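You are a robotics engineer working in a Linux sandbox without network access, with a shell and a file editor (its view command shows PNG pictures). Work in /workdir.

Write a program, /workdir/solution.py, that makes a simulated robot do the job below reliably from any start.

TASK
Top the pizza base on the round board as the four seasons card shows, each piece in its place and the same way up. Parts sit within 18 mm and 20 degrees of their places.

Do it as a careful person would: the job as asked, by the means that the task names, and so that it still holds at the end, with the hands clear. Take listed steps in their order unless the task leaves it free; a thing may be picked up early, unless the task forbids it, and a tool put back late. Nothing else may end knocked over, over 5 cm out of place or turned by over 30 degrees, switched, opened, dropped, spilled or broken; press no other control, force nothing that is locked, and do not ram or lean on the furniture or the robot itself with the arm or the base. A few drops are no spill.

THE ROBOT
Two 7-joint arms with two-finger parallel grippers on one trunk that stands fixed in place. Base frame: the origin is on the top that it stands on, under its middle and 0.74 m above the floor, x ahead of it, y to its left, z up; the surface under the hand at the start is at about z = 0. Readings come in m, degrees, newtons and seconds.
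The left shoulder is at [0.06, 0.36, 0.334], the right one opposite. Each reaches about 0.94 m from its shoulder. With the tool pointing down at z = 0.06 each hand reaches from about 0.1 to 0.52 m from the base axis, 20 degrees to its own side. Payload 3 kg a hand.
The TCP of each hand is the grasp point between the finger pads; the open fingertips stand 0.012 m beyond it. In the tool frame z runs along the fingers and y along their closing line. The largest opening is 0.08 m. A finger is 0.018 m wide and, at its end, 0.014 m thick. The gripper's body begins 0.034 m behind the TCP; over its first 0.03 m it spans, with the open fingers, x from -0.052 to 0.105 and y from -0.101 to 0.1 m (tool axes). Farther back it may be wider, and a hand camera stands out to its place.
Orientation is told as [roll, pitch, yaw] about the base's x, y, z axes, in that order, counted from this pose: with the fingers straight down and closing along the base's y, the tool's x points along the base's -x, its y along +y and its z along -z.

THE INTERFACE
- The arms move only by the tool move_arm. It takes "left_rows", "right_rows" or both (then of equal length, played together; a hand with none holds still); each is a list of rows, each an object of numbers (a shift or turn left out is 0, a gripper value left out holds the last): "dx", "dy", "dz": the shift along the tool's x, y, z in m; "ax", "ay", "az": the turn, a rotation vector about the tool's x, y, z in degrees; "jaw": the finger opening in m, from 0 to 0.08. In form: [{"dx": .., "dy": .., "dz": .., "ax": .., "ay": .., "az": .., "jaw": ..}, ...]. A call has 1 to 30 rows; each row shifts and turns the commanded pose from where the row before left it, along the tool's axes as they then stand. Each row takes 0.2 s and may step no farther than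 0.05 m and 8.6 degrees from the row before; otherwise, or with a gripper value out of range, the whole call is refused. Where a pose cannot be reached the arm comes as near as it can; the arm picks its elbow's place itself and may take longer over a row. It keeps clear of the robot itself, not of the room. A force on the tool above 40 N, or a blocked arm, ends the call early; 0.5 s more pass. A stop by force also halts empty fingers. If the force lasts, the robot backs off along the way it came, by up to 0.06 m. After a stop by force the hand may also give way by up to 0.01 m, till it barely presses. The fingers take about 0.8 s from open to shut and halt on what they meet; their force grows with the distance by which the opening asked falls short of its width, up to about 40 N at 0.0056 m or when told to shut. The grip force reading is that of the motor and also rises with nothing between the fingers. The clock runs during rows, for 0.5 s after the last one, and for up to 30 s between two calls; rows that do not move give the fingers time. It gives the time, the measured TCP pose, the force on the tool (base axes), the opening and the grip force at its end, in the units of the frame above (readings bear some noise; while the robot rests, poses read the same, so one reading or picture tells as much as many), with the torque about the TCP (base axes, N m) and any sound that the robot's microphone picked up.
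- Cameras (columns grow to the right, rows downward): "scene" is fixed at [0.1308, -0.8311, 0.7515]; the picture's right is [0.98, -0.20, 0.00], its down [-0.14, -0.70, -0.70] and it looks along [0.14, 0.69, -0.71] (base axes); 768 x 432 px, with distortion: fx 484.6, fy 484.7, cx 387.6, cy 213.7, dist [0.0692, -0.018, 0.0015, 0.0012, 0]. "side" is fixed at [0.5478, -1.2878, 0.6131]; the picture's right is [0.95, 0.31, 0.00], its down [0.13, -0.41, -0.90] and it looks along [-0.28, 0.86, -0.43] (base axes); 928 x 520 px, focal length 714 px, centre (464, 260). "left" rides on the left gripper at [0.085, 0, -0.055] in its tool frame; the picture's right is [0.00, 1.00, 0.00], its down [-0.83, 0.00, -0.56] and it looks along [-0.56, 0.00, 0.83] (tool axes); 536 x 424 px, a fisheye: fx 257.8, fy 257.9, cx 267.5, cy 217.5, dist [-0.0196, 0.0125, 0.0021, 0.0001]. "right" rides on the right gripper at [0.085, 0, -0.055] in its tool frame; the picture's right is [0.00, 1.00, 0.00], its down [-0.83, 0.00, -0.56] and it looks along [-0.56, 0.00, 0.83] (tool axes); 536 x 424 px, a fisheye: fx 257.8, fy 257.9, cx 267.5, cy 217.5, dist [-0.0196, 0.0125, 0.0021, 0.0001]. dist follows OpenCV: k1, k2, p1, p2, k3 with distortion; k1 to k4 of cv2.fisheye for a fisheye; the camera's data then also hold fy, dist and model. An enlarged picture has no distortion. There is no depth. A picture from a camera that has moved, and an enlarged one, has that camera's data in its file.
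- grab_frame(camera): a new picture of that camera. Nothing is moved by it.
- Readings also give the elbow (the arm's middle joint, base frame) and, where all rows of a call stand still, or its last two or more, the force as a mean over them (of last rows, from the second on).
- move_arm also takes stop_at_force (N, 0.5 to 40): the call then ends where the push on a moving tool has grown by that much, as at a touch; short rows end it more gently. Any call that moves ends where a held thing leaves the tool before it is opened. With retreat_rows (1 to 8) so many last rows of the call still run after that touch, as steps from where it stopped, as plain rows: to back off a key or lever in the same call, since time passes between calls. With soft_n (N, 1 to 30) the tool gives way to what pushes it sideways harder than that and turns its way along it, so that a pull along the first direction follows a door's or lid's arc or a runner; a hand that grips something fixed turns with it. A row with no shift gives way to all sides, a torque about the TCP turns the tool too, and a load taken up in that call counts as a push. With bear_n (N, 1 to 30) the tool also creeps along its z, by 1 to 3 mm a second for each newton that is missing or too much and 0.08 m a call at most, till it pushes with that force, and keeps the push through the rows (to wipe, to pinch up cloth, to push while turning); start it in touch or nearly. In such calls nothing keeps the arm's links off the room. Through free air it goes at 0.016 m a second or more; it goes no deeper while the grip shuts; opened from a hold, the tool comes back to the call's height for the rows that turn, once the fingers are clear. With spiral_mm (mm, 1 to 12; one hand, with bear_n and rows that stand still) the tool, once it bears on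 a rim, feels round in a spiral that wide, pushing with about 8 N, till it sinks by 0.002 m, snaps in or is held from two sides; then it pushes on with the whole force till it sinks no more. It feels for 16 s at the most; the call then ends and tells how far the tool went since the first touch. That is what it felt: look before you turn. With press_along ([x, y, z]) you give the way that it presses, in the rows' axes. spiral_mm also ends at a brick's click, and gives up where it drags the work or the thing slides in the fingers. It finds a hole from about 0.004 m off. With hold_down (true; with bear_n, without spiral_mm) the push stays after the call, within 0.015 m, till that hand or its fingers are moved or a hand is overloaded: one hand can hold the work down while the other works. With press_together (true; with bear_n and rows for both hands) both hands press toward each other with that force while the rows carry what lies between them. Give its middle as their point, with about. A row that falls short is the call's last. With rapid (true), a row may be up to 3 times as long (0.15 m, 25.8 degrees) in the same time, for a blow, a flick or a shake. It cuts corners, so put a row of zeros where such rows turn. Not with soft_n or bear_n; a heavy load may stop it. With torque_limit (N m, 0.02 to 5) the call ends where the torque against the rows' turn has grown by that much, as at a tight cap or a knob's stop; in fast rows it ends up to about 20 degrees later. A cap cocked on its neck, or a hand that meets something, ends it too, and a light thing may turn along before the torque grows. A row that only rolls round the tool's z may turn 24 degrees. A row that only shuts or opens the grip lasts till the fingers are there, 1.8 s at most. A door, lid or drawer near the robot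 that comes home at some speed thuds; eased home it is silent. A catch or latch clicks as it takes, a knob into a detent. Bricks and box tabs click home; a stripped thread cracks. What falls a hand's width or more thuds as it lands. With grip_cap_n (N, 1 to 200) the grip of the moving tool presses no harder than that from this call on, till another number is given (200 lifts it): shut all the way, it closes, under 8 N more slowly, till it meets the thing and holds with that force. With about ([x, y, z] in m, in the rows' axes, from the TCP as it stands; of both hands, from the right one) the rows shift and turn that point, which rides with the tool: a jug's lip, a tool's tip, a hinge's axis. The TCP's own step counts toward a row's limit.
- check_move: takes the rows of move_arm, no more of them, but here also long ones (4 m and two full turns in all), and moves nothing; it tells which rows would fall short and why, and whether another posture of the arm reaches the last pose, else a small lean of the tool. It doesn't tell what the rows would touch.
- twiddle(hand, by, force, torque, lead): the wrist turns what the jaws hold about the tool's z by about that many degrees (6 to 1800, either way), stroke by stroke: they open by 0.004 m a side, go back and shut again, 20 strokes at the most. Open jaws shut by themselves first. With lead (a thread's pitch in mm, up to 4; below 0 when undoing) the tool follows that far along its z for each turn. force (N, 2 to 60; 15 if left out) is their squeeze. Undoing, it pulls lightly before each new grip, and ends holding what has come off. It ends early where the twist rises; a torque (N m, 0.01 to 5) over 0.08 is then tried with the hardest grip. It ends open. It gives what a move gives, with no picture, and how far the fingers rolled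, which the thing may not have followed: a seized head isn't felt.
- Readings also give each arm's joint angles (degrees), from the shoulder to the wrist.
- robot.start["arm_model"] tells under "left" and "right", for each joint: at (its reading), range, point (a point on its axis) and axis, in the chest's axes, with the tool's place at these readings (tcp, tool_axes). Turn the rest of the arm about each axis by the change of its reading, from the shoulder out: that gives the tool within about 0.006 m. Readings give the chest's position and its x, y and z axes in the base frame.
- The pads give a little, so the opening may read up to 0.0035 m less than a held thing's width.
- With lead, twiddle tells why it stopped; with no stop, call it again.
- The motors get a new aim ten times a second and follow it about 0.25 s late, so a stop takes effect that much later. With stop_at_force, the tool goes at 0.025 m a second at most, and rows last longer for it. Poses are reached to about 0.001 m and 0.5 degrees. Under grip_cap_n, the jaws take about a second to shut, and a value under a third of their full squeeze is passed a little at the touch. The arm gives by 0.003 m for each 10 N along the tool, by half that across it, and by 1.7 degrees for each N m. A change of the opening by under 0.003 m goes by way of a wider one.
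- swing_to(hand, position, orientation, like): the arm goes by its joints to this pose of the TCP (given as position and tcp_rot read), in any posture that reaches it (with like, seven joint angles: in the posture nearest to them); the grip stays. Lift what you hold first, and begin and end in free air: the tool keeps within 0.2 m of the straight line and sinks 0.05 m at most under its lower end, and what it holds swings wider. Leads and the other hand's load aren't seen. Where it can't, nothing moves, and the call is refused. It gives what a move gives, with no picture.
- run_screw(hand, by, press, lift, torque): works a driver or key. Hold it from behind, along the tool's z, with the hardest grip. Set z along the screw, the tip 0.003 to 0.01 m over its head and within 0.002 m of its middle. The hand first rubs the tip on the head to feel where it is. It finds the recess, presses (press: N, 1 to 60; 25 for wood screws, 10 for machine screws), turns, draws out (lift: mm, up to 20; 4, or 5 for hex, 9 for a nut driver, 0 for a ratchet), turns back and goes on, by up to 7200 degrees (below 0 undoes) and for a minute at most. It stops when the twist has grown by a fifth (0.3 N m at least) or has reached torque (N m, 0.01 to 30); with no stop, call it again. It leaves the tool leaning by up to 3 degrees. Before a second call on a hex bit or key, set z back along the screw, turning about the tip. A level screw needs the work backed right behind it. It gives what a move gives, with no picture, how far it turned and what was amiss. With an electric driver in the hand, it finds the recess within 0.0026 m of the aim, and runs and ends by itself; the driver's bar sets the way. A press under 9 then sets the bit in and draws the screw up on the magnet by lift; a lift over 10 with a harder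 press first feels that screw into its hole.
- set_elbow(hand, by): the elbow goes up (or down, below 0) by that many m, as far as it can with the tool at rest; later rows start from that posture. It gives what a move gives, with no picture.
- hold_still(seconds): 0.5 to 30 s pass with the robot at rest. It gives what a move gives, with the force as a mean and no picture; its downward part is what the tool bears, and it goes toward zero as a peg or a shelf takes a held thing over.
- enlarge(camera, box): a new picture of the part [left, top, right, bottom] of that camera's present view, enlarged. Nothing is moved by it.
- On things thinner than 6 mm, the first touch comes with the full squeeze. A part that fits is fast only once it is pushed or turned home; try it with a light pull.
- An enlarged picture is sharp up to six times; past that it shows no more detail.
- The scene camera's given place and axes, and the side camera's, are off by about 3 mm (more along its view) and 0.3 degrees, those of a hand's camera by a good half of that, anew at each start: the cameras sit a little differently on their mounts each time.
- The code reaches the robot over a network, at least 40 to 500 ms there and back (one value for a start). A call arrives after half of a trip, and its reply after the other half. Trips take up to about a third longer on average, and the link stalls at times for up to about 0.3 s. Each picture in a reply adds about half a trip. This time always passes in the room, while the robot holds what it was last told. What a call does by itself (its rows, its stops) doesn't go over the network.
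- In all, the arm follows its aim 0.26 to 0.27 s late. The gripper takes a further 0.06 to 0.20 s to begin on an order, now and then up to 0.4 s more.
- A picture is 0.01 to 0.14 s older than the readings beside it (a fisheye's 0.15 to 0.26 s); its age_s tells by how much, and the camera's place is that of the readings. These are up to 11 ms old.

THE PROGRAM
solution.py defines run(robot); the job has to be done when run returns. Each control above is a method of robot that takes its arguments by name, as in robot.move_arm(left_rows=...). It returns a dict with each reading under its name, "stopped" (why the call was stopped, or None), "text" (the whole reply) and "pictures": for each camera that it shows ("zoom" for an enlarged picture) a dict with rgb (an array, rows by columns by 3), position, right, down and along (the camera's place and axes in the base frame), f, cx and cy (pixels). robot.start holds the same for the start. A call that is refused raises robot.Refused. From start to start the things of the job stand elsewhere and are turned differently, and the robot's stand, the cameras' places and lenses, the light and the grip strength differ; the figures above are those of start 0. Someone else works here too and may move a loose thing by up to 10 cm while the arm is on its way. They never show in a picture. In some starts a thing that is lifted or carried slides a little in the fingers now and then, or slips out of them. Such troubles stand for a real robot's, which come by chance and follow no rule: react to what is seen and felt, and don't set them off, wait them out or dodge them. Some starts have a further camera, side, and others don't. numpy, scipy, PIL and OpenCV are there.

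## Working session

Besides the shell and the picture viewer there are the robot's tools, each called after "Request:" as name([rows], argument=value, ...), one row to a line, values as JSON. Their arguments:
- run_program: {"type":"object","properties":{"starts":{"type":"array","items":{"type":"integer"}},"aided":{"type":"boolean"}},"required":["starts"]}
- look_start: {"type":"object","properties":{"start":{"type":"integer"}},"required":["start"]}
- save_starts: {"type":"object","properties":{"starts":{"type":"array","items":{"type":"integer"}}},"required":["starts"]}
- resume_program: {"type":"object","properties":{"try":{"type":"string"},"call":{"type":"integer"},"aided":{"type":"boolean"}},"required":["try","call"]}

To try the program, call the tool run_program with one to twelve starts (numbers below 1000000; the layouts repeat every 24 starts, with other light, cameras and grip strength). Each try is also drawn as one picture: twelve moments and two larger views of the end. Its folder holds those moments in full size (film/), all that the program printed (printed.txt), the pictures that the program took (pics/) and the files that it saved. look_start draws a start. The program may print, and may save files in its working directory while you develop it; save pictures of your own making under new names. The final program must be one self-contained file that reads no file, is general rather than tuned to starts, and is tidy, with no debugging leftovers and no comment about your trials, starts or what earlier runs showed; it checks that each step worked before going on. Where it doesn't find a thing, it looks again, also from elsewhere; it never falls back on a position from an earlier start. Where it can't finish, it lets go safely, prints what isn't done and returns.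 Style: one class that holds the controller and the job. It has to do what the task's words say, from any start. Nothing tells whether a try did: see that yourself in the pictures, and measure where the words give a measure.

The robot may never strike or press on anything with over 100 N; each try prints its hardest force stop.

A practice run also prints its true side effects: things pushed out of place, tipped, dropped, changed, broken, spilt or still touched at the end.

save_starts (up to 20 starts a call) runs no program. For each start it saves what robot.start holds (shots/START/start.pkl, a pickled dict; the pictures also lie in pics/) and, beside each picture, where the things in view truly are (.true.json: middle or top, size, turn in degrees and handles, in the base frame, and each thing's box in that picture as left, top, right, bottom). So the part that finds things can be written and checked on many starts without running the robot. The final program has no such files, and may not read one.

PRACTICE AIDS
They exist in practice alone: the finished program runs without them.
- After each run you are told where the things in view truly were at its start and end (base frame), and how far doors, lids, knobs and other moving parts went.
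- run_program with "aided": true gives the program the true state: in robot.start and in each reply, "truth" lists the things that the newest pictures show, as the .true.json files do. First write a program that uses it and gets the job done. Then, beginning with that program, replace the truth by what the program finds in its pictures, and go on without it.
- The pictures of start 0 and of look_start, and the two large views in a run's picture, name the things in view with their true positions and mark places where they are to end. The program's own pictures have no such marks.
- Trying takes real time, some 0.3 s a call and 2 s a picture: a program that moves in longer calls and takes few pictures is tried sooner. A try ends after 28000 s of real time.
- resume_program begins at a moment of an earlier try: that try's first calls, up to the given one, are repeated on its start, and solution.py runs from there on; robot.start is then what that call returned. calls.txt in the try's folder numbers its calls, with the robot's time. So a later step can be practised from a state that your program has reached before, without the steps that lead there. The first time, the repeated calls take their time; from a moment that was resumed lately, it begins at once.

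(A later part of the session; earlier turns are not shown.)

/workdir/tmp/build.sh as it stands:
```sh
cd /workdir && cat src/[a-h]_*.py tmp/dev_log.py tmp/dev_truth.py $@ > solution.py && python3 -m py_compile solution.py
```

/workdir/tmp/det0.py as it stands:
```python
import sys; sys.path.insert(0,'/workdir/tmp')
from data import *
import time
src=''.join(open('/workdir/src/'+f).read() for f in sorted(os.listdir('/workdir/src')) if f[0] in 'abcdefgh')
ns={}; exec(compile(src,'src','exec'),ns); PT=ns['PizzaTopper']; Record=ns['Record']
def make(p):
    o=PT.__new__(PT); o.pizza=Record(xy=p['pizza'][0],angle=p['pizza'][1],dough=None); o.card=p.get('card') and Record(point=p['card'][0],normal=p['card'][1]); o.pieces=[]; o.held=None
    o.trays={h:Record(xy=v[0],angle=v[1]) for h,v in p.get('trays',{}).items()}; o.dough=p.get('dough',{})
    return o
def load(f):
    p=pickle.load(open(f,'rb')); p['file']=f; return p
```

```bash
cd /workdir; cat src/g_plan.py src/h_job.py
```

```text
    # ------------------------------------------------------------------ planning a grip

    def on_hand(self, pose, points):
        """Points given as ahead, left and up from the TCP, in the base frame."""
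        return pose[:3] + points * (-1, 1, -1) @ self.tool_axes(*pose[3:]).T

    def body_room(self, pose):
        """How far the gripper's body stays from the card's plane and the robot's uprights."""
        body = self.on_hand(pose, self.BODY)
        room = (np.linalg.norm(body[:, None, :2] - self.UPRIGHTS[:, :2], axis=-1) - self.UPRIGHTS[:, 2]).min()
        return min(room, ((body - self.card.point) @ self.card.normal).min()) if self.card else room

    def relief(self, points):
        """The height of the table, the trays, the board or the bare pizza under these points."""
        ground = np.zeros(points.shape[:-1])
        for tray in self.trays.values():
            ground[(np.abs((points - tray.xy) @ self.turn(tray.angle)) < self.TRAY_HALF_SIZE).all(-1)] = self.TRAY_Z
        local = (points - self.pizza.xy) @ self.turn(self.pizza.angle)
        radius = np.linalg.norm(local, axis=-1)
        height = np.where(np.abs(local).min(-1) < self.STRIP_HALF_WIDTH, self.STRIP_Z, self.SAUCE_Z)
        height = np.maximum(height, np.minimum(self.SAUCE_Z + 1.1 * (radius - self.RIM_FOOT), self.RIM_Z))
        return np.select([radius < self.RIM_RADIUS, radius < self.BOARD_RADIUS], [height, self.BOARD_Z], ground)

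    def floor_under(self, xy):
        """The height on which most of a piece at this spot rests."""
        return float(np.median(self.relief(xy + self.grid((-0.008, 0.009), (-0.008, 0.009), 0.008))))

    def distance_to(self, piece, points):
        """How far these points lie outside a piece's outline."""
        shape = self.KINDS[piece.kind]
        local = np.abs((points - piece.xy) @ self.turn(piece.angle))
        local[..., 0] = np.maximum(local[..., 0] - (shape.long - shape.short), 0)
        return np.linalg.norm(local, axis=-1) - shape.short

    def grip_pose(self, xy, tips_z, yaw, lean):
        """The pose that has the fingertips' lowest edge at a height, with the pads round a spot."""
        sine, cosine = np.sin(np.radians(lean)), np.cos(np.radians(lean))
        half = self.FINGER_WIDTH / 2
        ahead = self.TIP * sine - 0.7 * half * min(2 * sine, 1)
        return np.array([*(xy + self.turn(yaw) @ (ahead, 0)), tips_z + self.TIP * cosine + half * sine, yaw, lean])

    def finger_prints(self, pose, width, opening, margin=0.0):
        """Points of the fingertips' undersides as they open from a width."""
        ahead = np.linspace(-1, 1, 5) * self.FINGER_WIDTH / 2
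        side = np.linspace(width / 2, opening / 2 + self.FINGER_THICKNESS + margin, 6)
        points = np.stack(np.meshgrid(ahead, np.r_[side, -side], -self.TIP), -1).reshape(-1, 3)
        prints = self.on_hand(pose, points)
        prints[:, :2] += np.sign(points[:, :1]) * margin * self.turn(pose[3])[:, 0]
        return prints

    def rate_grip(self, hand, xy, floor, yaw, lean, width, opening, others):
        """The cost of having the fingers round a spot in this way, and how high above the floor
        the fingertips have to stay there."""
        pose = self.grip_pose(xy, floor, yaw, lean)
        away = abs(yaw - self.bearing(hand, xy))
        stretch = self.stretch(hand, np.r_[pose[:2], self.CARRY_Z, yaw, lean])
        if away > 105 or not self.FOLDED - 0.035 < stretch < self.STRETCHED or (room := self.body_room(pose)) < 0.004:
            return np.inf, 0.0
        prints = [self.finger_prints(pose, width, opening, margin) for margin in (0.0, 0.0015, 0.003)]
        rises = [max((self.relief(p[:, :2]) - p[:, 2]).max(), 0) for p in prints]
        free = min((self.distance_to(other, prints[0][:, :2]).min() for other in others), default=1.0)
        # Other people's things stand beyond the trays.
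        spread = np.abs(self.on_hand(pose, self.BODY)[:, 1] - self.pizza.xy[1]).max()
        repeats = sum(grip.hand == hand and abs(grip.yaw - yaw) < 25 and np.linalg.norm(grip.xy - xy) < 0.012
                      for grip in self.grips)
        # A tightly folded arm has no room for a wrist that is turned far aside.
        cramp = max(self.FOLDED + 0.04 * min(away / 80, 1) ** 2 - stretch, 0)
        cost = (max(0.005 - free, 0) * 700 + max(-free, 0) * 3000 + np.mean(rises) * 400
                + max(0.025 - room, 0) * 200 + max(spread - 0.40, 0) * 60 + cramp * 100
                + (max(away - 70, 0) / 30) ** 2 + abs(yaw) / 150 + 1.5 * repeats)
        return cost, rises[1]

    def plan_transfer(self, hand, piece, goal, goal_angle):
        """Choose the hand's lean, its yaw for taking and for laying a piece, and the grip's height."""
        shape = self.KINDS[piece.kind]
        goal_floor = self.floor_under(goal)

        def best(xy, floor, yaws, lean, width, slacks):
            near = [p for p in self.pieces if p is not piece and np.linalg.norm([*(p.xy - xy), p.floor - floor]) < 0.075]
            options = []
            for slack, extra in slacks:
                for yaw in yaws:
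                    cost, rise = self.rate_grip(hand, xy, floor, yaw, lean, width, width + slack, near)
                    options.append((cost + extra, rise, yaw, width + slack))
            return min(options)

        if shape.long == shape.short:
            every = np.arange(-180, 180, 4.0)
            grips = [(0.0, 2 * shape.short, every, every)]
        else:
            # Taken askew, a long piece swings round between the pads till it lies along them.
            halves = np.array([-360, -180, 0, 180])
            grips = [(penalty, 2 * radius, piece.angle + across + askew + halves, goal_angle + across + halves)
                     for penalty, radius, across, askew in ((0, shape.short, 0, 0), (2, shape.long, 90, 0),
                                                            (5, shape.short, 0, 35), (5, shape.short, 0, -35))]
        plan = Record(cost=np.inf, hand=hand)
        for lean in range(0, 40, 6):
            for penalty, width, take_yaws, lay_yaws in grips:
                penalty += lean / 12 + (lean / 30) ** 4
                if penalty >= plan.cost:
                    continue
                take_cost, take_rise, take_yaw, opening = best(
                    piece.xy, piece.floor, take_yaws, lean, width, [(0.014, 0), (0.007, 2)])
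                if take_cost >= plan.cost:
                    continue
                lay_cost, lay_rise, lay_yaw, _ = best(goal, goal_floor, lay_yaws, lean, width, [(0.004, 0)])
                cost = penalty + take_cost + lay_cost
                if cost < plan.cost:
                    hold = max(take_rise + 0.0005, min(lay_rise + 0.0005, shape.hold - lean * 0.0001))
                    hold = np.clip(hold, 0.002, 0.55 * shape.height)
                    plan = Record(cost=cost, hand=hand, piece=piece, lean=lean, width=width, opening=opening,
                                  hold=hold, origin=piece.xy, take_yaw=take_yaw, take_z=piece.floor + hold,
                                  lay_yaw=lay_yaw, lay_z=goal_floor + max(hold, lay_rise) + 0.0005)
        return plan


    # ------------------------------------------------------------------ looking

    def snap(self, hand):
        picture = dict(self.robot.grab_frame(camera=hand)["pictures"][hand], hand=hand)
        picture["between_fingers"] = 0.0 if self.carries(hand) else max(self.gap(hand) / 0.22 - 0.02, 0.01)
        return picture

    def view_pose(self, hand, xy, z, yaw, lean=None):
        """A pose from which the hand's camera has this spot in the middle of its clear view."""
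        for tilt in range(0, 40, 5) if lean is None else [lean]:
            camera = self.on_hand(np.array([0, 0, z, 0, tilt]), self.CAMERA)
            ahead = camera[0] + (camera[2] - self.SAUCE_Z) * np.tan(np.radians(22 - tilt))
            pose = np.array([*(xy - self.turn(yaw) @ (ahead, 0)), z, yaw, tilt])
            for _ in range(15):
                if self.body_room(pose) < 0.02:
                    pose[0] += 0.01 * np.sign(0.35 - pose[0])
            if self.stretch(hand, pose) > self.FOLDED or abs(yaw - self.bearing(hand, pose)) > 65:
                break
        return pose

    def view(self, xy, z, yaw=0.0):
        """Bring the working hand's camera over a spot and take a picture."""
        hand = self.hand
        if self.held:
            self.travel(hand, self.view_pose(hand, xy, z, yaw, self.held.lean), rest=2)
        else:
            self.travel(hand, self.view_pose(hand, xy, z, yaw), rest=2, jaw=0.06)
        return self.snap(hand)

    def look(self, xy, z, yaw=0.0):
        """Note where the pieces round a spot are. True if the pizza was seen where it belongs."""
        picture = self.view(xy, z, yaw)
        seen = self.note_pizza(picture, self.fit_cross(picture, self.pizza))
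        self.note_pieces(picture)
        return seen

    def look_closely(self, piece, yaw):
        """Look at a piece from close by, from a second side if need be. False if it is not there."""
        spot = 0.6 * piece.xy + 0.4 * self.pizza.xy if self.on_pizza(piece) else piece.xy
        bearing = self.bearing(self.hand, spot)
        yaw = np.clip(yaw, bearing - 60, bearing + 60)
        for turn in (0, 40 if yaw < bearing else -40):
            piece.missed = max(piece.missed, 0.5)
            self.look(spot, self.CLOSE_LOOK_Z, yaw + turn)
            if not piece.missed:
                return True
        self.forget(piece)
        return False

    def note_pizza(self, picture, pizza):
        """Take over a well-founded pose of the pizza; what lies on it goes along."""
        if pizza and pizza.support >= 40:
            for piece in filter(self.on_pizza, self.pieces):
                piece.xy = pizza.xy + self.turn(pizza.angle - self.pizza.angle) @ (piece.xy - self.pizza.xy)
            self.pizza = pizza
            self.dough[picture["hand"]] = pizza.dough
        return pizza is not None

    def note_pieces(self, picture):
        """Bring the list of pieces up to date. One that is missing from two pictures is forgotten."""
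        shown = self.spot_pieces(picture)
        known, self.pieces = self.pieces, []
        for found in shown:
            near = [piece for piece in known if np.linalg.norm(piece.xy - found.xy) < 0.014]
            known = [piece for piece in known if not any(piece is other for other in near)]
            piece = next((piece for piece in near if piece.kind == found.kind), found)
            vars(piece).update(vars(found), flipped=(piece.flipped + found.flipped) / 2, tries=piece.tries)
            self.pieces.append(piece)
        for piece in known:
            piece.missed += self.in_plain_view(picture, piece)
        self.pieces += [piece for piece in known if piece.missed < 2]

    def forget(self, piece):
        self.pieces = [other for other in self.pieces if other is not piece]

    def find_pizza(self):
        """Find the pizza with the left hand's camera, where it is expected or else anywhere."""
        for picture in self.robot.start["pictures"].values():
            self.pizza = self.pizza or self.spot_pizza(picture)
        self.work_with("left")
        spots = [np.array([0.35, y]) for y in (-0.15, 0.0, 0.15)]
        for spot in ([self.pizza.xy] if self.pizza else []) + spots:
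            picture = self.view(spot, self.WIDE_LOOK_Z)
            pizza = self.spot_pizza(picture)
            if pizza and np.linalg.norm(pizza.xy - spot) > 0.04:
                picture = self.view(pizza.xy, self.WIDE_LOOK_Z)
                pizza = self.fit_cross(picture, pizza)
            if pizza and pizza.support >= 40:
                self.note_pizza(picture, pizza)
                return
        raise self.Setback("the pizza base was not found")

    def read_card(self):
        """Read the places off the card. Two views must agree; they also tell where the card stands."""
        readings = []
        for ahead, left, z in ((0.08, 0.09, 0.32), (0.08, -0.04, 0.31), (0.05, 0.03, 0.35),
                               (0.03, -0.09, 0.33), (0.03, 0.16, 0.33), (0.0, 0.0, 0.3)):
            self.travel("left", np.array([*(self.pizza.xy + (ahead, left)), z, 0, -36]), rest=2, jaw=0.08)
            picture = self.snap("left")
            sight = self.spot_drawing(picture)
            if sight is None:
                continue
            marks = self.read_drawing(picture, sight)
            for other, other_sight, other_marks in readings:
                if self.same_reading(marks, other_marks):
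                    origins = [picture["position"], other["position"]]
                    right, left, top, bottom = (
                        self.nearest_point(origins, [sight(end), other_sight(end)])
                        for end in np.array([(1, 0), (-1, 0), (0, 1), (0, -1)]))
                    normal = np.cross(right - left, top - bottom)
                    self.card = Record(point=(top + bottom) / 2, normal=normal / np.linalg.norm(normal))
                    self.places = [Record(tries=0, laid=0, **vars(mark)) for mark in marks]
                    return
            readings.append((picture, sight, marks))
        raise self.Setback("the card could not be read")

    def survey(self, hand):
        """Look over the pizza and over the tray on this hand's side."""
        self.work_with(hand)
        self.look(self.pizza.xy, self.WIDE_LOOK_Z)
        pictures = [self.view(self.pizza.xy + (ahead, 0.26 * self.SIDES[hand]), self.WIDE_LOOK_Z)
                    for ahead in (0.03, -0.07)]
        if trays := [tray for tray in map(self.spot_tray, pictures) if tray]:
            self.trays[hand] = max(trays, key=lambda tray: tray.support)
        for picture in pictures:
            self.note_pieces(picture)

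    def search(self, kind):
        """Look everywhere, from above and then from nearer by, till a spare piece of this kind shows."""
        hands = (self.hand, self.OTHER[self.hand])
        for hand in hands:
            self.survey(hand)
            if self.spare_pieces(kind):
                return True
        for hand in hands[::-1]:
            self.work_with(hand)
            for aside in (0.04, 0.18, 0.32):
                for ahead in (-0.12, 0.0, 0.11):
                    with suppress(self.Setback):
                        self.look(self.pizza.xy + (ahead, aside * self.SIDES[hand]), 0.15, -20 * self.SIDES[hand])
                    if self.spare_pieces(kind):
                        return True
        return False

    def inspect(self):
        """Go over the topped pizza quarter by quarter."""
        self.inspected = True
        self.work_with("left")
        for corner in ((1, 1), (1, -1), (-1, -1), (-1, 1)):
            self.look(self.pizza.xy + 0.04 * np.array(corner), self.CLOSE_LOOK_Z + 0.02)
        for piece in [piece for piece in self.pieces if piece.missed and self.on_pizza(piece)]:
            self.look_closely(piece, -30.0)

    # ------------------------------------------------------------------ handling a piece

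    def shut(self, plan):
        """Close on a piece. A touch that leaves it loose is repeated; a harder squeeze could crush it."""
        for again in range(8):
            if again:
                self.move(plan.hand, [], jaw=plan.opening)
            self.move(plan.hand, [], jaw=0.0, grip_cap_n=self.KINDS[plan.piece.kind].squeeze)
            dent = plan.width - self.gap(plan.hand)
            if self.grip_force(plan.hand) > (0.9 if dent > 0.002 else 1.5) or dent > 0.005:
                break
        return self.feels_piece(plan)

    def take(self, plan):
        """Pick a piece up, after a last look at it from just above."""
        hand, piece = plan.hand, plan.piece
        top = piece.floor + self.KINDS[piece.kind].height
        stubborn = piece.tries > 3

        def pose(tips_z):
            return self.grip_pose(plan.origin, tips_z, plan.take_yaw, plan.lean)

        self.grips.append(Record(hand=hand, xy=plan.origin, yaw=plan.take_yaw))
        self.travel(hand, pose(top + 0.018), jaw=plan.opening, grip_cap_n=200, rest=2)
        piece.missed = 0.5
        self.note_pieces(self.snap(hand))
        if (piece.missed or np.linalg.norm(piece.xy - plan.origin) > 0.009) and not stubborn:
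            raise self.Setback(f"the {piece.kind} is no longer under the hand")
        self.inspected = False
        self.move(hand, [pose(plan.take_z)], step=0.003, stop_at_force=3)
        too_low = pose(plan.take_z)[2] - self.state[hand + "_position"][2]
        if too_low < -0.004:
            raise self.Setback(f"the fingers met something above the {piece.kind}")
        if too_low > 0.0007:
            self.move(hand, [self.lifted(self.pose(hand), too_low)])
        if not self.shut(plan) or (abs(self.gap(hand) - plan.width) > 0.0065 and not stubborn):
            self.move(hand, [], jaw=plan.opening)
            raise self.Setback(f"the fingers did not close well on the {piece.kind}")
        self.held = plan
        self.forget(piece)

    def lower(self, pose):
        """Sink with the held piece to a pose or till it touches; gives how far above the pose that was."""
        hand = self.held.hand
        self.travel(hand, self.lifted(pose, 0.02), rest=2)
        if not self.move(hand, [pose], step=0.003, stop_at_force=2.5) and "left the tool" in str(self.state["stopped"]):
            self.move(hand, [pose], step=0.003, stop_at_force=2.5)
        return self.state[hand + "_position"][2] - pose[2]

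    def let_go(self):
        """Open just wide enough, so that the neighbours stay put, and rise clear."""
        plan, self.held = self.held, None
        self.move(plan.hand, [], jaw=max(self.gap(plan.hand), plan.width) + 0.004)
        self.move(plan.hand, [self.lifted(self.pose(plan.hand), 0.022)], step=0.008)

    def lay(self, place):
        """Lay the held piece on its place, if that is still there and free, and look at the result."""
        plan = self.held
        spot = 0.4 * self.place_xy(place) + 0.6 * self.pizza.xy
        if not any(self.look(spot, z, plan.lay_yaw) for z in (self.CARRY_Z, self.CLOSE_LOOK_Z + 0.02)):
            self.put_back()
            self.find_pizza()
            return
        goal = self.place_xy(place)
        self.grips.append(Record(hand=plan.hand, xy=goal, yaw=plan.lay_yaw))
        if self.blocked(place) or self.lower(self.grip_pose(goal, plan.lay_z, plan.lay_yaw, plan.lean)) > 0.0095:
            raise self.Setback(f"something is in the way of the {place.kind}")
        self.let_go()
        place.laid += 1
        piece = Record(kind=place.kind, xy=goal, angle=self.place_angle(place), floor=self.SAUCE_Z,
                       flipped=0.0, missed=0, tries=0)
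        self.pieces.append(piece)
        self.look_closely(piece, plan.lay_yaw)

    def put_back(self):
        plan = self.held
        with suppress(self.Setback):
            self.lower(self.grip_pose(plan.origin, plan.take_z + 0.001, plan.take_yaw, plan.lean))
        self.let_go()
        self.look(plan.origin, self.WIDE_LOOK_Z)

    def turn_over(self, taker):
        """Pass the held piece to the other hand, nose to nose, which turns it upside down."""
        giver = self.held
        right = giver if giver.hand == "right" else taker
        middle = self.HANDOVER + (0, 0, self.WRIST_BACK * np.sin(np.radians(right.lean)))

        def ready(plan):
            return np.array([*(middle + (0.04, 0.2 * self.SIDES[plan.hand], 0.02)), 0, plan.lean])

        def facing(plan, back=0.0):
            tips = plan.hold - self.KINDS[plan.piece.kind].height / 2 + back
            ahead, _, up = self.grip_pose(np.zeros(2), tips, 0, plan.lean)[:3]
            if plan is right:
                return np.array([*(middle - (0, up, ahead)), -90, 90 + plan.lean, 0])
            return np.array([*(middle + (ahead, up, 0)), -plan.lean, 0, -90])

        self.travel(giver.hand, ready(giver))
        self.travel(taker.hand, ready(taker), jaw=taker.width + 0.022, grip_cap_n=200)
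        passed = all(self.move(plan.hand, [facing(plan, 0.04)], step=0.025, rest=2)
                     and self.move(plan.hand, [facing(plan)], step=0.005, stop_at_force=3) and self.feels_piece(giver)
                     for plan in (giver, taker)) and self.shut(taker)
        self.held, empty = (taker, giver) if passed else (giver, taker)
        self.move(empty.hand, [], jaw=empty.width + 0.022)
        if np.linalg.norm(self.aim[empty.hand][0] - middle) < 0.035:
            self.move(empty.hand, [facing(empty, 0.05)], step=0.02)
        self.move(empty.hand, [ready(empty)])
        self.work_with(self.held.hand)
        self.go(self.hand, lambda: [ready(self.held)])
        if not passed:
            raise self.Setback(f"the {giver.piece.kind} could not be turned over")

    # ------------------------------------------------------------------ the job

    def place_xy(self, place):
        return self.pizza.xy + self.turn(self.pizza.angle) @ place.spot * self.SAUCE_RADIUS

    def place_angle(self, place):
        return place.angle + self.pizza.angle

    def on_pizza(self, piece):
        return np.linalg.norm(piece.xy - self.pizza.xy) < self.RIM_RADIUS

    def fills(self, piece, place, share=None):
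        """Whether a piece lies in this place. The demand eases a little each time it is laid again."""
        share = share or min(self.GOOD_SHARE + 0.08 * max(place.laid - 1, 0), 0.85)
        shape = self.KINDS[piece.kind]
        turned = abs(self.wrap(piece.angle - self.place_angle(place))) if shape.long > shape.short else 0
        return (piece.kind == place.kind and piece.flipped < 0.4 and turned < share * self.ALLOWED_TURN
                and np.linalg.norm(piece.xy - self.place_xy(place)) < share * self.ALLOWED_SHIFT)

    def open_places(self, share=None):
        return [place for place in self.places if not any(self.fills(piece, place, share) for piece in self.pieces)]

    def spare_pieces(self, kind):
        return [piece for piece in self.pieces
                if piece.kind == kind and not any(self.fills(piece, place) for place in self.places)]

    def blocked(self, place, mover=None):
        return any(self.distance_to(piece, self.place_xy(place)) < self.KINDS[place.kind].short - 0.004
                   for piece in self.pieces if piece is not mover and not piece.missed)

    def next_transfer(self):
        """The piece and the place to do next; the piece is None if there is none to be seen.
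        Kinds go in the card's order. Strays on the pizza come first, and the middle of a row
        before its ends, which leaves the fingers the most room."""
        order = list(self.KINDS)

        def rank(piece, place):
            way = np.linalg.norm(piece.xy - self.place_xy(place)) if piece else 1.0
            return (self.blocked(place, piece), order.index(place.kind), piece is None,
                    piece and (piece.missed >= 1, piece.tries // 2, way > 0.025, not self.on_pizza(piece)),
                    round(np.ptp(np.abs(place.spot)), 1) > 0.2, way)

        pairs = [(piece, place) for place in self.open_places() if place.tries < self.TRIES_PER_PLACE
                 for piece in self.spare_pieces(place.kind) or [None]]
        return min(pairs, key=lambda pair: rank(*pair), default=None)

    def best_plan(self, piece, place):
        """How to take a piece: to its place, or only as far as the other hand if it is upside down."""
        aside = piece.xy[1] - self.pizza.xy[1]
        goal = (piece.xy, piece.angle) if piece.flipped >= 0.4 else (self.place_xy(place), self.place_angle(place))
        plans = [self.plan_transfer(hand, piece, *goal) for hand, side in self.SIDES.items() if aside * side > -0.15]
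        plan = min(plans, key=lambda plan: plan.cost + (plan.hand != self.hand))
        if plan.cost == np.inf:
            raise self.Setback(f"the {piece.kind} lies out of reach")
        return plan

    def transfer(self, piece, place):
        piece.tries += 1
        plan = self.best_plan(piece, place)
        self.work_with(plan.hand)
        if not self.look_closely(piece, plan.take_yaw):
            raise self.Setback(f"the {piece.kind} is not where it was seen")
        if self.fills(piece, place):
            return
        flipped = piece.flipped >= 0.4
        plan = self.best_plan(piece, place)
        self.work_with(plan.hand)
        self.take(plan)
        if flipped:
            upright = Record(kind=piece.kind, xy=self.HANDOVER[:2], angle=0.0, floor=self.HANDOVER[2])
            taker = self.plan_transfer(self.OTHER[plan.hand], upright, self.place_xy(place), 0.0)
            if taker.cost == np.inf:
                raise self.Setback(f"the other hand cannot lay the {piece.kind}")
            taker.origin, taker.take_yaw, taker.take_z = self.place_xy(place), taker.lay_yaw, taker.lay_z
            self.turn_over(taker)
        self.lay(place)

    def recover(self):
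        """After a setback: put down what is still held, and see where things are now."""
        spot = self.pose(self.hand)[:2]
        if self.held and self.feels_piece(self.held):
            self.put_back()
            return
        if self.held:
            spot, self.held = (spot + self.held.origin) / 2, None
        self.move(self.hand, [self.lifted(self.pose(self.hand), 0.025)], step=0.01)
        self.look(spot, self.WIDE_LOOK_Z)

    def top_pizza(self):
        self.find_pizza()
        self.read_card()
        for hand in self.SIDES:
            self.survey(hand)
        while (pair := self.next_transfer()) or not self.inspected:
            try:
                if pair is None:
                    self.inspect()
                    continue
                piece, place = pair
                place.tries += 1
                if piece:
                    self.transfer(piece, place)
                elif not self.search(place.kind):
                    place.tries += self.TRIES_PER_PLACE // 2
            except self.Setback as setback:
                print(f"Setback: {setback}.")
                with suppress(self.Setback):
                    self.recover()

    def run(self):
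        try:
            self.top_pizza()
        except (self.Setback, self.robot.Refused) as trouble:
            print(f"Cannot go on: {trouble}.")
        with suppress(self.Setback, self.robot.Refused):
            if self.held:
                self.put_back()
        for hand in (self.hand, self.OTHER[self.hand]):
            with suppress(self.Setback, self.robot.Refused):
                self.park(hand)
        missing = [place.kind for place in self.open_places(share=1.0)]
        if not self.places:
            print("Not done: no topping was laid.")
        elif missing:
            print(f"Not done: places still lack {', '.join(missing)}.")
        else:
            print(f"All {len(self.places)} pieces lie in their places.")


def run(robot):
    PizzaTopper(robot).run()
```

```bash
cd /workdir; sh tmp/build.sh; cat tmp/dev_log.py tmp/dev_truth.py; wc -l solution.py
```

```text
import pickle, sys
class Logged:
    """Development only: writes every call to log.txt."""
    def __init__(self, robot):
        self._r = robot; self.start = robot.start; self.Refused = robot.Refused; self.n = 0
        self.f = open('log.txt', 'w')
    def __getattr__(self, name):
        fn = getattr(self._r, name)
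        def call(**kw):
            self.n += 1
            fr = sys._getframe(1); chain = []
            while fr and len(chain) < 4:
                chain.append(fr.f_code.co_name); fr = fr.f_back
            try:
                out = fn(**kw)
            except self._r.Refused as e:
                self.f.write('%d %s REFUSED %s\n' % (self.n, name, e)); self.f.flush(); raise
            self.last = out
            line = '%d %s %s' % (self.n, name, '<'.join(chain))
            hands = [h for h in ('left', 'right') if h + '_rows' in kw or kw.get('hand') == h]
            if 't' in out: line += ' t=%.1f' % out['t']
            for h in hands:
                if h + '_position' in out:
                    line += ' %s rows=%d pos=%s rot=%s F=%s gap=%.4f g=%.1f q=%s' % (h, len(kw.get(h + '_rows', [])), out[h + '_position'], out[h + '_tcp_rot'], out[h + '_contact_force'], out[h + '_finger_gap'], out[h + '_grip_force'], [round(a) for a in out[h + '_joint angles']])
            line += ' ' + str({k: v for k, v in kw.items() if not k.endswith('rows')})
            if out.get('stopped'): line += ' STOP ' + str(out['stopped'])
            if name == 'check_move': line += ' ' + out['text'][:200]
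            snd = [l for l in out.get('text', '').split('\n') if 'sound' in l.lower() or 'thud' in l.lower()]
            if snd: line += ' SOUND ' + str(snd)
            self.f.write(line + '\n'); self.f.flush()
            return out
        return call


class Dev(PizzaTopper):
    """Development only: saves every picture; with truth at hand it can stand in for the detector."""
    n = 0
    USE_TRUTH = False
    def snap(self, hand):
        p = super().snap(hand)
        p['truth'] = self.robot.last.get('truth'); p['gap'] = self.gap(hand)
        p['pizza'] = self.pizza and (self.pizza.xy, self.pizza.angle)
        p['card'] = self.card and (self.card.point, self.card.normal)
        p['trays'] = {h: (t.xy, t.angle) for h, t in self.trays.items()}
        p['dough'] = dict(self.dough); p['by'] = sys._getframe(1).f_code.co_name
        self.n += 1
        pickle.dump(p, open('p%03d.pkl' % self.n, 'wb'))
        self.robot.f.write('   picture %d\n' % self.n)
        return p
    def spot_pieces(self, picture):
        if not self.USE_TRUTH:
            out = super().spot_pieces(picture)
        else:
            T = picture['truth']; T = T['things'] if isinstance(T, dict) else T
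            out = []
            for t in T:
                kind = [k for k in self.KINDS if k in t['name']][0]
                xy = np.array(t['centre'][:2])
                if t['foot_top_z'][0] > 0.04: continue
                out.append(Record(kind=kind, xy=xy, floor=self.floor_under(xy), angle=self.wrap(t['yaw']), missed=0, tries=0,
                                  flipped=float(t['tilt'] > 90 and kind in ('tomato', 'mushroom'))))
        self.robot.f.write('   sees ' + ' '.join('%s%s(%.0f,%.0f%s)' % (p.kind[:4], '!' * (p.flipped > .4), *p.xy * 1000, ',%.0f' % p.angle if p.kind == 'olive' else '') for p in out) + '\n')
        return out
    def take(self, plan):
        self.robot.f.write('   PLAN %s %s %s ' % (plan.piece.kind, plan.hand, plan.origin.round(3)) + ' '.join('%s %.3g' % (k, getattr(plan, k)) for k in ('cost', 'lean', 'hold', 'take_yaw', 'lay_yaw', 'lay_z')) + '\n')
        super().take(plan)
    def rows(self, hand, poses, step, turn_step):
        out = super().rows(hand, poses, step, turn_step); self._end = out[1][-1]; return out
    def move(self, hand, poses, **kw):
        ok = super().move(hand, poses, **kw)
        pos, axes = self.measured_pose(hand)
        self.robot.f.write('   RESID %s %s ok=%d rest=%d d=%s r=%s\n' % (hand, sys._getframe(1).f_code.co_name, ok, kw.get('rest', 0), ((pos - self._end[0]) * 1000).round(1).tolist(), Rotation.from_matrix(axes @ self._end[1].T).as_rotvec(degrees=True).round(1).tolist()))
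        return ok
    def recover(self):
        self.robot.f.write('   RECOVER %s\n' % (sys.exc_info()[1],))
        super().recover()

def run(robot):
    Dev(Logged(robot)).run()
1170 solution.py
```

View /workdir/start0/pics/000_scene.png

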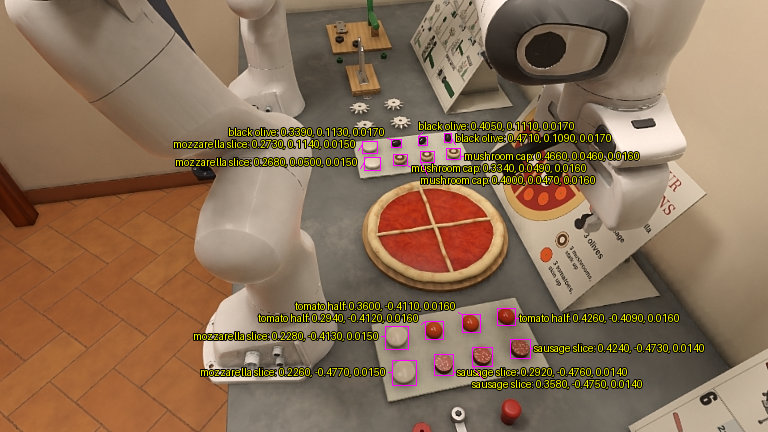

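Request:
run_program(starts=[232,233,234,235,236,237,238,239], aided=true)

```text
start 232: the program ran to its end; ended at 575 s after 272 calls; force stops 0; side effects: none; picture: runs/043_start232/film.png
truly, at the start (base frame, m): mozzarella slice middle [0.24, -0.456, 0.015], turned -96.0 degrees; sausage slice middle [0.306, -0.463, 0.014], turned -59.0 degrees; sausage slice middle [0.371, -0.47, 0.014], turned -22.0 degrees; sausage slice middle [0.437, -0.477, 0.014], turned 15.0 degrees; mozzarella slice middle [0.254, 0.114, 0.015], turned -34.0 degrees; black olive middle [0.32, 0.11, 0.017], turned 3.0 degrees; black olive middle [0.386, 0.106, 0.017], turned 40.0 degrees; black olive middle [0.452, 0.101, 0.017], turned 77.0 degrees; mozzarella slice middle [0.247, 0.05, 0.015], turned 26.0 degrees; mushroom cap middle [0.313, 0.046, 0.016], turned 63.0 degrees; mushroom cap middle [0.379, 0.042, 0.016], turned 100.0 degrees; mushroom cap middle [0.445, 0.038, 0.016], turned 137.0 degrees; mozzarella slice middle [0.25, -0.393, 0.015], turned 84.0 degrees; tomato half middle [0.315, -0.4, 0.016], turned 121.0 degrees; tomato half middle [0.381, -0.407, 0.016], turned 158.0 degrees; tomato half middle [0.447, -0.413, 0.016], turned -165.0 degrees
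truly, at the end (base frame, m): mozzarella slice middle [0.392, -0.214, 0.027], turned -136.0 degrees; sausage slice middle [0.448, -0.204, 0.026], turned -35.0 degrees; sausage slice middle [0.388, -0.263, 0.026], turned 58.0 degrees; sausage slice middle [0.425, -0.242, 0.026], turned -21.0 degrees; mozzarella slice middle [0.391, -0.146, 0.027], turned -12.0 degrees; black olive middle [0.445, -0.151, 0.029], turned 88.0 degrees; black olive middle [0.388, -0.092, 0.029], turned -90.0 degrees; black olive middle [0.423, -0.114, 0.029], turned 88.0 degrees; mozzarella slice middle [0.327, -0.147, 0.027], turned 29.0 degrees; mushroom cap middle [0.294, -0.116, 0.028], turned 28.0 degrees; mushroom cap middle [0.333, -0.092, 0.028], turned 1.0 degrees; mushroom cap middle [0.271, -0.154, 0.028], turned 155.0 degrees; mozzarella slice middle [0.328, -0.214, 0.027], turned 49.0 degrees; tomato half middle [0.298, -0.242, 0.028], turned 165.0 degrees; tomato half middle [0.335, -0.267, 0.028], turned -114.0 degrees; tomato half middle [0.272, -0.207, 0.028], turned -170.0 degrees
All 16 pieces lie in their places.

start 233: the program ran to its end; ended at 527 s after 280 calls; force stops 0; side effects: none; picture: runs/043_start233/film.png
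truly, at the start (base frame, m): mozzarella slice middle [0.242, -0.465, 0.015], turned -88.0 degrees; sausage slice middle [0.308, -0.463, 0.014], turned -51.0 degrees; sausage slice middle [0.374, -0.461, 0.014], turned -14.0 degrees; sausage slice middle [0.44, -0.459, 0.014], turned 23.0 degrees; mozzarella slice middle [0.19, 0.116, 0.015], turned -33.0 degrees; black olive middle [0.256, 0.112, 0.017], turned 4.0 degrees; black olive middle [0.322, 0.109, 0.017], turned 41.0 degrees; black olive middle [0.388, 0.105, 0.017], turned 78.0 degrees; mozzarella slice middle [0.183, 0.052, 0.015], turned 27.0 degrees; mushroom cap middle [0.249, 0.049, 0.016], turned 64.0 degrees; mushroom cap middle [0.315, 0.045, 0.016], turned 101.0 degrees; mushroom cap middle [0.381, 0.041, 0.016], turned 138.0 degrees; mozzarella slice middle [0.243, -0.401, 0.015], turned 92.0 degrees; tomato half middle [0.309, -0.399, 0.016], turned 129.0 degrees; tomato half middle [0.375, -0.397, 0.016], turned 166.0 degrees; tomato half middle [0.441, -0.395, 0.016], turned -157.0 degrees
truly, at the end (base frame, m): mozzarella slice middle [0.389, -0.217, 0.027], turned -114.0 degrees; sausage slice middle [0.447, -0.211, 0.026], turned -35.0 degrees; sausage slice middle [0.383, -0.271, 0.026], turned 62.0 degrees; sausage slice middle [0.421, -0.248, 0.026], turned -13.0 degrees; mozzarella slice middle [0.389, -0.154, 0.027], turned -56.0 degrees; black olive middle [0.443, -0.162, 0.029], turned 90.0 degrees; black olive middle [0.383, -0.1, 0.029], turned -85.0 degrees; black olive middle [0.42, -0.124, 0.029], turned 91.0 degrees; mozzarella slice middle [0.322, -0.154, 0.027], turned 50.0 degrees; mushroom cap middle [0.27, -0.16, 0.028], turned 85.0 degrees; mushroom cap middle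 [0.29, -0.122, 0.028], turned 63.0 degrees; mushroom cap middle [0.33, -0.099, 0.028], turned 38.0 degrees; mozzarella slice middle [0.326, -0.219, 0.027], turned 67.0 degrees; tomato half middle [0.293, -0.247, 0.028], turned 161.0 degrees; tomato half middle [0.331, -0.271, 0.028], turned -110.0 degrees; tomato half middle [0.27, -0.212, 0.028], turned -161.0 degrees
Setback: the olive slipped from the fingers.
All 16 pieces lie in their places.

start 234: the program ran to its end; ended at 488 s after 273 calls; force stops 0; side effects: none; picture: runs/043_start234/film.png
truly, at the start (base frame, m): mozzarella slice middle [0.229, -0.481, 0.015], turned -88.0 degrees; sausage slice middle [0.295, -0.479, 0.014], turned -51.0 degrees; sausage slice middle [0.361, -0.477, 0.014], turned -14.0 degrees; sausage slice middle [0.427, -0.474, 0.014], turned 23.0 degrees; mozzarella slice middle [0.225, 0.114, 0.015], turned -35.0 degrees; black olive middle [0.291, 0.108, 0.017], turned 2.0 degrees; black olive middle [0.356, 0.102, 0.017], turned 39.0 degrees; black olive middle [0.422, 0.096, 0.017], turned 76.0 degrees; mozzarella slice middle [0.216, 0.05, 0.015], turned 25.0 degrees; mushroom cap middle [0.282, 0.044, 0.016], turned 62.0 degrees; mushroom cap middle [0.347, 0.038, 0.016], turned 99.0 degrees; mushroom cap middle [0.413, 0.032, 0.016], turned 136.0 degrees; mozzarella slice middle [0.23, -0.417, 0.015], turned 92.0 degrees; tomato half middle [0.296, -0.415, 0.016], turned 129.0 degrees; tomato half middle [0.362, -0.413, 0.016], turned 166.0 degrees; tomato half middle [0.428, -0.41, 0.016], turned -157.0 degrees
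truly, at the end (base frame, m): mozzarella slice middle [0.39, -0.217, 0.027], turned -123.0 degrees; sausage slice middle [0.444, -0.209, 0.026], turned -27.0 degrees; sausage slice middle [0.382, -0.271, 0.026], turned 70.0 degrees; sausage slice middle [0.42, -0.245, 0.026], turned -13.0 degrees; mozzarella slice middle [0.39, -0.151, 0.027], turned -6.0 degrees; black olive middle [0.444, -0.156, 0.029], turned -92.0 degrees; black olive middle [0.383, -0.096, 0.029], turned -94.0 degrees; black olive middle [0.421, -0.123, 0.029], turned 90.0 degrees; mozzarella slice middle [0.327, -0.151, 0.027], turned 33.0 degrees; mushroom cap middle [0.292, -0.118, 0.028], turned 22.0 degrees; mushroom cap middle [0.332, -0.096, 0.028], turned -4.0 degrees; mushroom cap middle [0.266, -0.158, 0.028], turned 148.0 degrees; mozzarella slice middle [0.325, -0.216, 0.027], turned 68.0 degrees; tomato half middle [0.292, -0.249, 0.028], turned 160.0 degrees; tomato half middle [0.33, -0.27, 0.028], turned 178.0 degrees; tomato half middle [0.268, -0.209, 0.028], turned -161.0 degrees
All 16 pieces lie in their places.

start 235: the program ran to its end; ended at 528 s after 287 calls; force stops 0; side effects: none; picture: runs/043_start235/film.png
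truly, at the start (base frame, m): mozzarella slice middle [0.243, -0.456, 0.015], turned -94.0 degrees; sausage slice middle [0.309, -0.461, 0.014], turned -57.0 degrees; sausage slice middle [0.375, -0.465, 0.014], turned -20.0 degrees; sausage slice middle [0.441, -0.469, 0.014], turned 17.0 degrees; mozzarella slice middle [0.25, 0.12, 0.015], turned -31.0 degrees; black olive middle [0.316, 0.119, 0.017], turned 6.0 degrees; black olive middle [0.382, 0.117, 0.017], turned 43.0 degrees; black olive middle [0.448, 0.116, 0.017], turned 80.0 degrees; mozzarella slice middle [0.246, 0.056, 0.015], turned 29.0 degrees; mushroom cap middle [0.312, 0.055, 0.016], turned 66.0 degrees; mushroom cap middle [0.378, 0.054, 0.016], turned 103.0 degrees; mushroom cap middle [0.444, 0.052, 0.016], turned 140.0 degrees; mozzarella slice middle [0.25, -0.393, 0.015], turned 86.0 degrees; tomato half middle [0.316, -0.397, 0.016], turned 123.0 degrees; tomato half middle [0.382, -0.401, 0.016], turned 160.0 degrees; tomato half middle [0.448, -0.405, 0.016], turned -163.0 degrees
truly, at the end (base frame, m): mozzarella slice middle [0.395, -0.211, 0.027], turned -130.0 degrees; sausage slice middle [0.45, -0.201, 0.026], turned -24.0 degrees; sausage slice middle [0.388, -0.263, 0.026], turned 60.0 degrees; sausage slice middle [0.429, -0.239, 0.026], turned -19.0 degrees; mozzarella slice middle [0.397, -0.143, 0.027], turned 4.0 degrees; black olive middle [0.45, -0.15, 0.029], turned 88.0 degrees; black olive middle [0.39, -0.09, 0.029], turned -90.0 degrees; black olive middle [0.427, -0.112, 0.029], turned 89.0 degrees; mozzarella slice middle [0.329, -0.144, 0.027], turned 35.0 degrees; mushroom cap middle [0.301, -0.114, 0.028], turned 31.0 degrees; mushroom cap middle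 [0.336, -0.093, 0.028], turned 1.0 degrees; mushroom cap middle [0.276, -0.15, 0.028], turned 152.0 degrees; mozzarella slice middle [0.329, -0.211, 0.027], turned 27.0 degrees; tomato half middle [0.3, -0.232, 0.028], turned 155.0 degrees; tomato half middle [0.334, -0.256, 0.028], turned -119.0 degrees; tomato half middle [0.278, -0.2, 0.028], turned -167.0 degrees
Setback: the mozzarella is no longer under the hand.
All 16 pieces lie in their places.

start 236: the program ran to its end; ended at 507 s after 286 calls; force stops 0; side effects: none; picture: runs/043_start236/film.png
truly, at the start (base frame, m): mozzarella slice middle [0.247, -0.476, 0.015], turned -86.0 degrees; sausage slice middle [0.313, -0.471, 0.014], turned -49.0 degrees; sausage slice middle [0.379, -0.467, 0.014], turned -12.0 degrees; sausage slice middle [0.445, -0.463, 0.014], turned 25.0 degrees; mozzarella slice middle [0.235, 0.09, 0.015], turned -29.0 degrees; black olive middle [0.301, 0.092, 0.017], turned 8.0 degrees; black olive middle [0.367, 0.093, 0.017], turned 45.0 degrees; black olive middle [0.433, 0.094, 0.017], turned 82.0 degrees; mozzarella slice middle [0.233, 0.026, 0.015], turned 31.0 degrees; mushroom cap middle [0.299, 0.028, 0.016], turned 68.0 degrees; mushroom cap middle [0.365, 0.029, 0.016], turned 105.0 degrees; mushroom cap middle [0.431, 0.03, 0.016], turned 142.0 degrees; mozzarella slice middle [0.246, -0.412, 0.015], turned 94.0 degrees; tomato half middle [0.312, -0.407, 0.016], turned 131.0 degrees; tomato half middle [0.377, -0.403, 0.016], turned 168.0 degrees; tomato half middle [0.443, -0.399, 0.016], turned -155.0 degrees
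truly, at the end (base frame, m): mozzarella slice middle [0.39, -0.216, 0.027], turned -87.0 degrees; sausage slice middle [0.444, -0.211, 0.026], turned -29.0 degrees; sausage slice middle [0.384, -0.273, 0.026], turned 68.0 degrees; sausage slice middle [0.422, -0.249, 0.026], turned -11.0 degrees; mozzarella slice middle [0.389, -0.155, 0.027], turned -25.0 degrees; black olive middle [0.444, -0.159, 0.029], turned 89.0 degrees; black olive middle [0.379, -0.093, 0.029], turned -89.0 degrees; black olive middle [0.42, -0.121, 0.029], turned 88.0 degrees; mozzarella slice middle [0.324, -0.153, 0.027], turned 33.0 degrees; mushroom cap middle [0.292, -0.117, 0.028], turned 33.0 degrees; mushroom cap middle [0.325, -0.098, 0.028], turned -1.0 degrees; mushroom cap middle [0.267, -0.159, 0.028], turned 155.0 degrees; mozzarella slice middle [0.326, -0.218, 0.027], turned 67.0 degrees; tomato half middle [0.294, -0.25, 0.028], turned 163.0 degrees; tomato half middle [0.329, -0.272, 0.028], turned 173.0 degrees; tomato half middle [0.269, -0.209, 0.028], turned -154.0 degrees
Setback: the mozzarella slipped from the fingers.
All 16 pieces lie in their places.

start 237: the program ran to its end; ended at 547 s after 280 calls; force stops 0; side effects: none; picture: runs/043_start237/film.png
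truly, at the start (base frame, m): mozzarella slice middle [0.262, -0.464, 0.015], turned -93.0 degrees; sausage slice middle [0.328, -0.468, 0.014], turned -56.0 degrees; sausage slice middle [0.394, -0.472, 0.014], turned -19.0 degrees; sausage slice middle [0.46, -0.476, 0.014], turned 18.0 degrees; mozzarella slice middle [0.276, 0.109, 0.015], turned -37.0 degrees; black olive middle [0.341, 0.101, 0.017], turned 0.0 degrees; black olive middle [0.407, 0.093, 0.017], turned 37.0 degrees; black olive middle [0.472, 0.085, 0.017], turned 74.0 degrees; mozzarella slice middle [0.265, 0.046, 0.015], turned 23.0 degrees; mushroom cap middle [0.331, 0.038, 0.016], turned 60.0 degrees; mushroom cap middle [0.396, 0.03, 0.016], turned 97.0 degrees; mushroom cap middle [0.462, 0.022, 0.016], turned 134.0 degrees; mozzarella slice middle [0.269, -0.401, 0.015], turned 87.0 degrees; tomato half middle [0.335, -0.404, 0.016], turned 124.0 degrees; tomato half middle [0.4, -0.408, 0.016], turned 161.0 degrees; tomato half middle [0.466, -0.412, 0.016], turned -162.0 degrees
truly, at the end (base frame, m): mozzarella slice middle [0.387, -0.221, 0.027], turned -133.0 degrees; sausage slice middle [0.378, -0.27, 0.026], turned 28.0 degrees; sausage slice middle [0.417, -0.253, 0.026], turned -56.0 degrees; sausage slice middle [0.442, -0.217, 0.026], turned 26.0 degrees; mozzarella slice middle [0.388, -0.157, 0.027], turned -36.0 degrees; black olive middle [0.441, -0.16, 0.029], turned -94.0 degrees; black olive middle [0.382, -0.101, 0.029], turned -95.0 degrees; black olive middle [0.417, -0.127, 0.029], turned 88.0 degrees; mozzarella slice middle [0.321, -0.157, 0.027], turned 28.0 degrees; mushroom cap middle [0.289, -0.122, 0.028], turned 25.0 degrees; mushroom cap middle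 [0.328, -0.103, 0.028], turned -6.0 degrees; mushroom cap middle [0.267, -0.163, 0.028], turned 152.0 degrees; mozzarella slice middle [0.32, -0.221, 0.027], turned 44.0 degrees; tomato half middle [0.293, -0.25, 0.028], turned 151.0 degrees; tomato half middle [0.33, -0.274, 0.028], turned 169.0 degrees; tomato half middle [0.271, -0.215, 0.028], turned -163.0 degrees
All 16 pieces lie in their places.

start 238: the program ran to its end; ended at 517 s after 277 calls; force stops 0; side effects: none; picture: runs/043_start238/film.png
truly, at the start (base frame, m): mozzarella slice middle [0.263, -0.473, 0.015], turned -85.0 degrees; sausage slice middle [0.328, -0.468, 0.014], turned -48.0 degrees; sausage slice middle [0.394, -0.463, 0.014], turned -11.0 degrees; sausage slice middle [0.46, -0.457, 0.014], turned 26.0 degrees; mozzarella slice middle [0.261, 0.116, 0.015], turned -32.0 degrees; black olive middle [0.327, 0.114, 0.017], turned 5.0 degrees; black olive middle [0.393, 0.111, 0.017], turned 42.0 degrees; black olive middle [0.459, 0.109, 0.017], turned 79.0 degrees; mozzarella slice middle [0.256, 0.052, 0.015], turned 28.0 degrees; mushroom cap middle [0.321, 0.05, 0.016], turned 65.0 degrees; mushroom cap middle [0.387, 0.048, 0.016], turned 102.0 degrees; mushroom cap middle [0.453, 0.045, 0.016], turned 139.0 degrees; mozzarella slice middle [0.26, -0.409, 0.015], turned 95.0 degrees; tomato half middle [0.326, -0.404, 0.016], turned 132.0 degrees; tomato half middle [0.392, -0.398, 0.016], turned 169.0 degrees; tomato half middle [0.458, -0.393, 0.016], turned -154.0 degrees
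truly, at the end (base frame, m): mozzarella slice middle [0.389, -0.215, 0.027], turned -128.0 degrees; sausage slice middle [0.443, -0.21, 0.026], turned -32.0 degrees; sausage slice middle [0.383, -0.269, 0.026], turned 73.0 degrees; sausage slice middle [0.421, -0.247, 0.026], turned -10.0 degrees; mozzarella slice middle [0.389, -0.151, 0.027], turned 1.0 degrees; black olive middle [0.445, -0.158, 0.029], turned -92.0 degrees; black olive middle [0.385, -0.096, 0.029], turned -94.0 degrees; black olive middle [0.417, -0.119, 0.029], turned 88.0 degrees; mozzarella slice middle [0.323, -0.15, 0.027], turned 29.0 degrees; mushroom cap middle [0.294, -0.119, 0.028], turned 30.0 degrees; mushroom cap middle [0.33, -0.095, 0.028], turned -1.0 degrees; mushroom cap middle [0.268, -0.157, 0.028], turned 153.0 degrees; mozzarella slice middle [0.326, -0.215, 0.027], turned 56.0 degrees; tomato half middle [0.294, -0.247, 0.028], turned -162.0 degrees; tomato half middle [0.33, -0.268, 0.028], turned -179.0 degrees; tomato half middle [0.271, -0.209, 0.028], turned -157.0 degrees
Setback: the tomato is no longer under the hand.
All 16 pieces lie in their places.

start 239: the program ran to its end; ended at 601 s after 279 calls; force stops 0; side effects: none; picture: runs/043_start239/film.png
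truly, at the start (base frame, m): mozzarella slice middle [0.262, -0.47, 0.015], turned -87.0 degrees; sausage slice middle [0.328, -0.467, 0.014], turned -50.0 degrees; sausage slice middle [0.394, -0.463, 0.014], turned -13.0 degrees; sausage slice middle [0.46, -0.46, 0.014], turned 24.0 degrees; mozzarella slice middle [0.192, 0.087, 0.015], turned -24.0 degrees; black olive middle [0.258, 0.094, 0.017], turned 13.0 degrees; black olive middle [0.324, 0.101, 0.017], turned 50.0 degrees; black olive middle [0.389, 0.107, 0.017], turned 87.0 degrees; mozzarella slice middle [0.196, 0.023, 0.015], turned 36.0 degrees; mushroom cap middle [0.262, 0.03, 0.016], turned 73.0 degrees; mushroom cap middle [0.327, 0.037, 0.016], turned 110.0 degrees; mushroom cap middle [0.393, 0.043, 0.016], turned 147.0 degrees; mozzarella slice middle [0.262, -0.406, 0.015], turned 93.0 degrees; tomato half middle [0.328, -0.403, 0.016], turned 130.0 degrees; tomato half middle [0.393, -0.399, 0.016], turned 167.0 degrees; tomato half middle [0.459, -0.396, 0.016], turned -156.0 degrees
truly, at the end (base frame, m): mozzarella slice middle [0.389, -0.218, 0.027], turned -131.0 degrees; sausage slice middle [0.443, -0.212, 0.026], turned -34.0 degrees; sausage slice middle [0.385, -0.274, 0.026], turned 64.0 degrees; sausage slice middle [0.421, -0.249, 0.026], turned -12.0 degrees; mozzarella slice middle [0.39, -0.154, 0.027], turned -3.0 degrees; black olive middle [0.445, -0.158, 0.029], turned 86.0 degrees; black olive middle [0.384, -0.093, 0.029], turned 87.0 degrees; black olive middle [0.422, -0.121, 0.029], turned 89.0 degrees; mozzarella slice middle [0.324, -0.153, 0.027], turned 68.0 degrees; mushroom cap middle [0.293, -0.121, 0.028], turned 37.0 degrees; mushroom cap middle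 [0.329, -0.099, 0.028], turned 6.0 degrees; mushroom cap middle [0.27, -0.16, 0.028], turned 159.0 degrees; mozzarella slice middle [0.327, -0.219, 0.027], turned 53.0 degrees; tomato half middle [0.288, -0.25, 0.028], turned 163.0 degrees; tomato half middle [0.332, -0.271, 0.028], turned -169.0 degrees; tomato half middle [0.272, -0.213, 0.028], turned -84.0 degrees
All 16 pieces lie in their places.
```

```bash
cd /workdir/tmp; python3 score.py '043*'
```

```text
043_start232 n=16 worst 4.0 mm, olive 3 deg, tilt 0, pizza [ 360. -178.] 0.7 | pics 77 plans 16 touches 3 sounds 0 []
043_start233 n=16 worst 5.1 mm, olive 5 deg, tilt 180, pizza [ 356. -185.] -0.2 | pics 80 plans 17 touches 8 sounds 0 ['the olive slipped from the fingers']
043_start234 n=16 worst 4.1 mm, olive 4 deg, tilt 0, pizza [ 356. -185.] -0.2 | pics 77 plans 16 touches 3 sounds 0 []
043_start235 n=16 worst 7.2 mm, olive 2 deg, tilt 0, pizza [ 360. -175.] -0.2 | pics 84 plans 17 touches 4 sounds 0 ['the mozzarella is no longer under the hand']
043_start236 n=16 worst 8.1 mm, olive 2 deg, tilt 0, pizza [ 356. -187.] -0.1 | pics 80 plans 17 touches 9 sounds 0 ['the mozzarella slipped from the fingers']
043_start237 n=16 worst 5.8 mm, olive 4 deg, tilt 0, pizza [ 355. -189.] -0.6 | pics 79 plans 16 touches 4 sounds 0 []
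043_start238 n=16 worst 4.4 mm, olive 4 deg, tilt 0, pizza [ 355. -182.] -0.1 | pics 80 plans 17 touches 1 sounds 0 ['the tomato is no longer under the hand']
043_start239 n=16 worst 7.4 mm, olive 4 deg, tilt 0, pizza [ 355. -186.] -0.2 | pics 77 plans 16 touches 6 sounds 0 []
```

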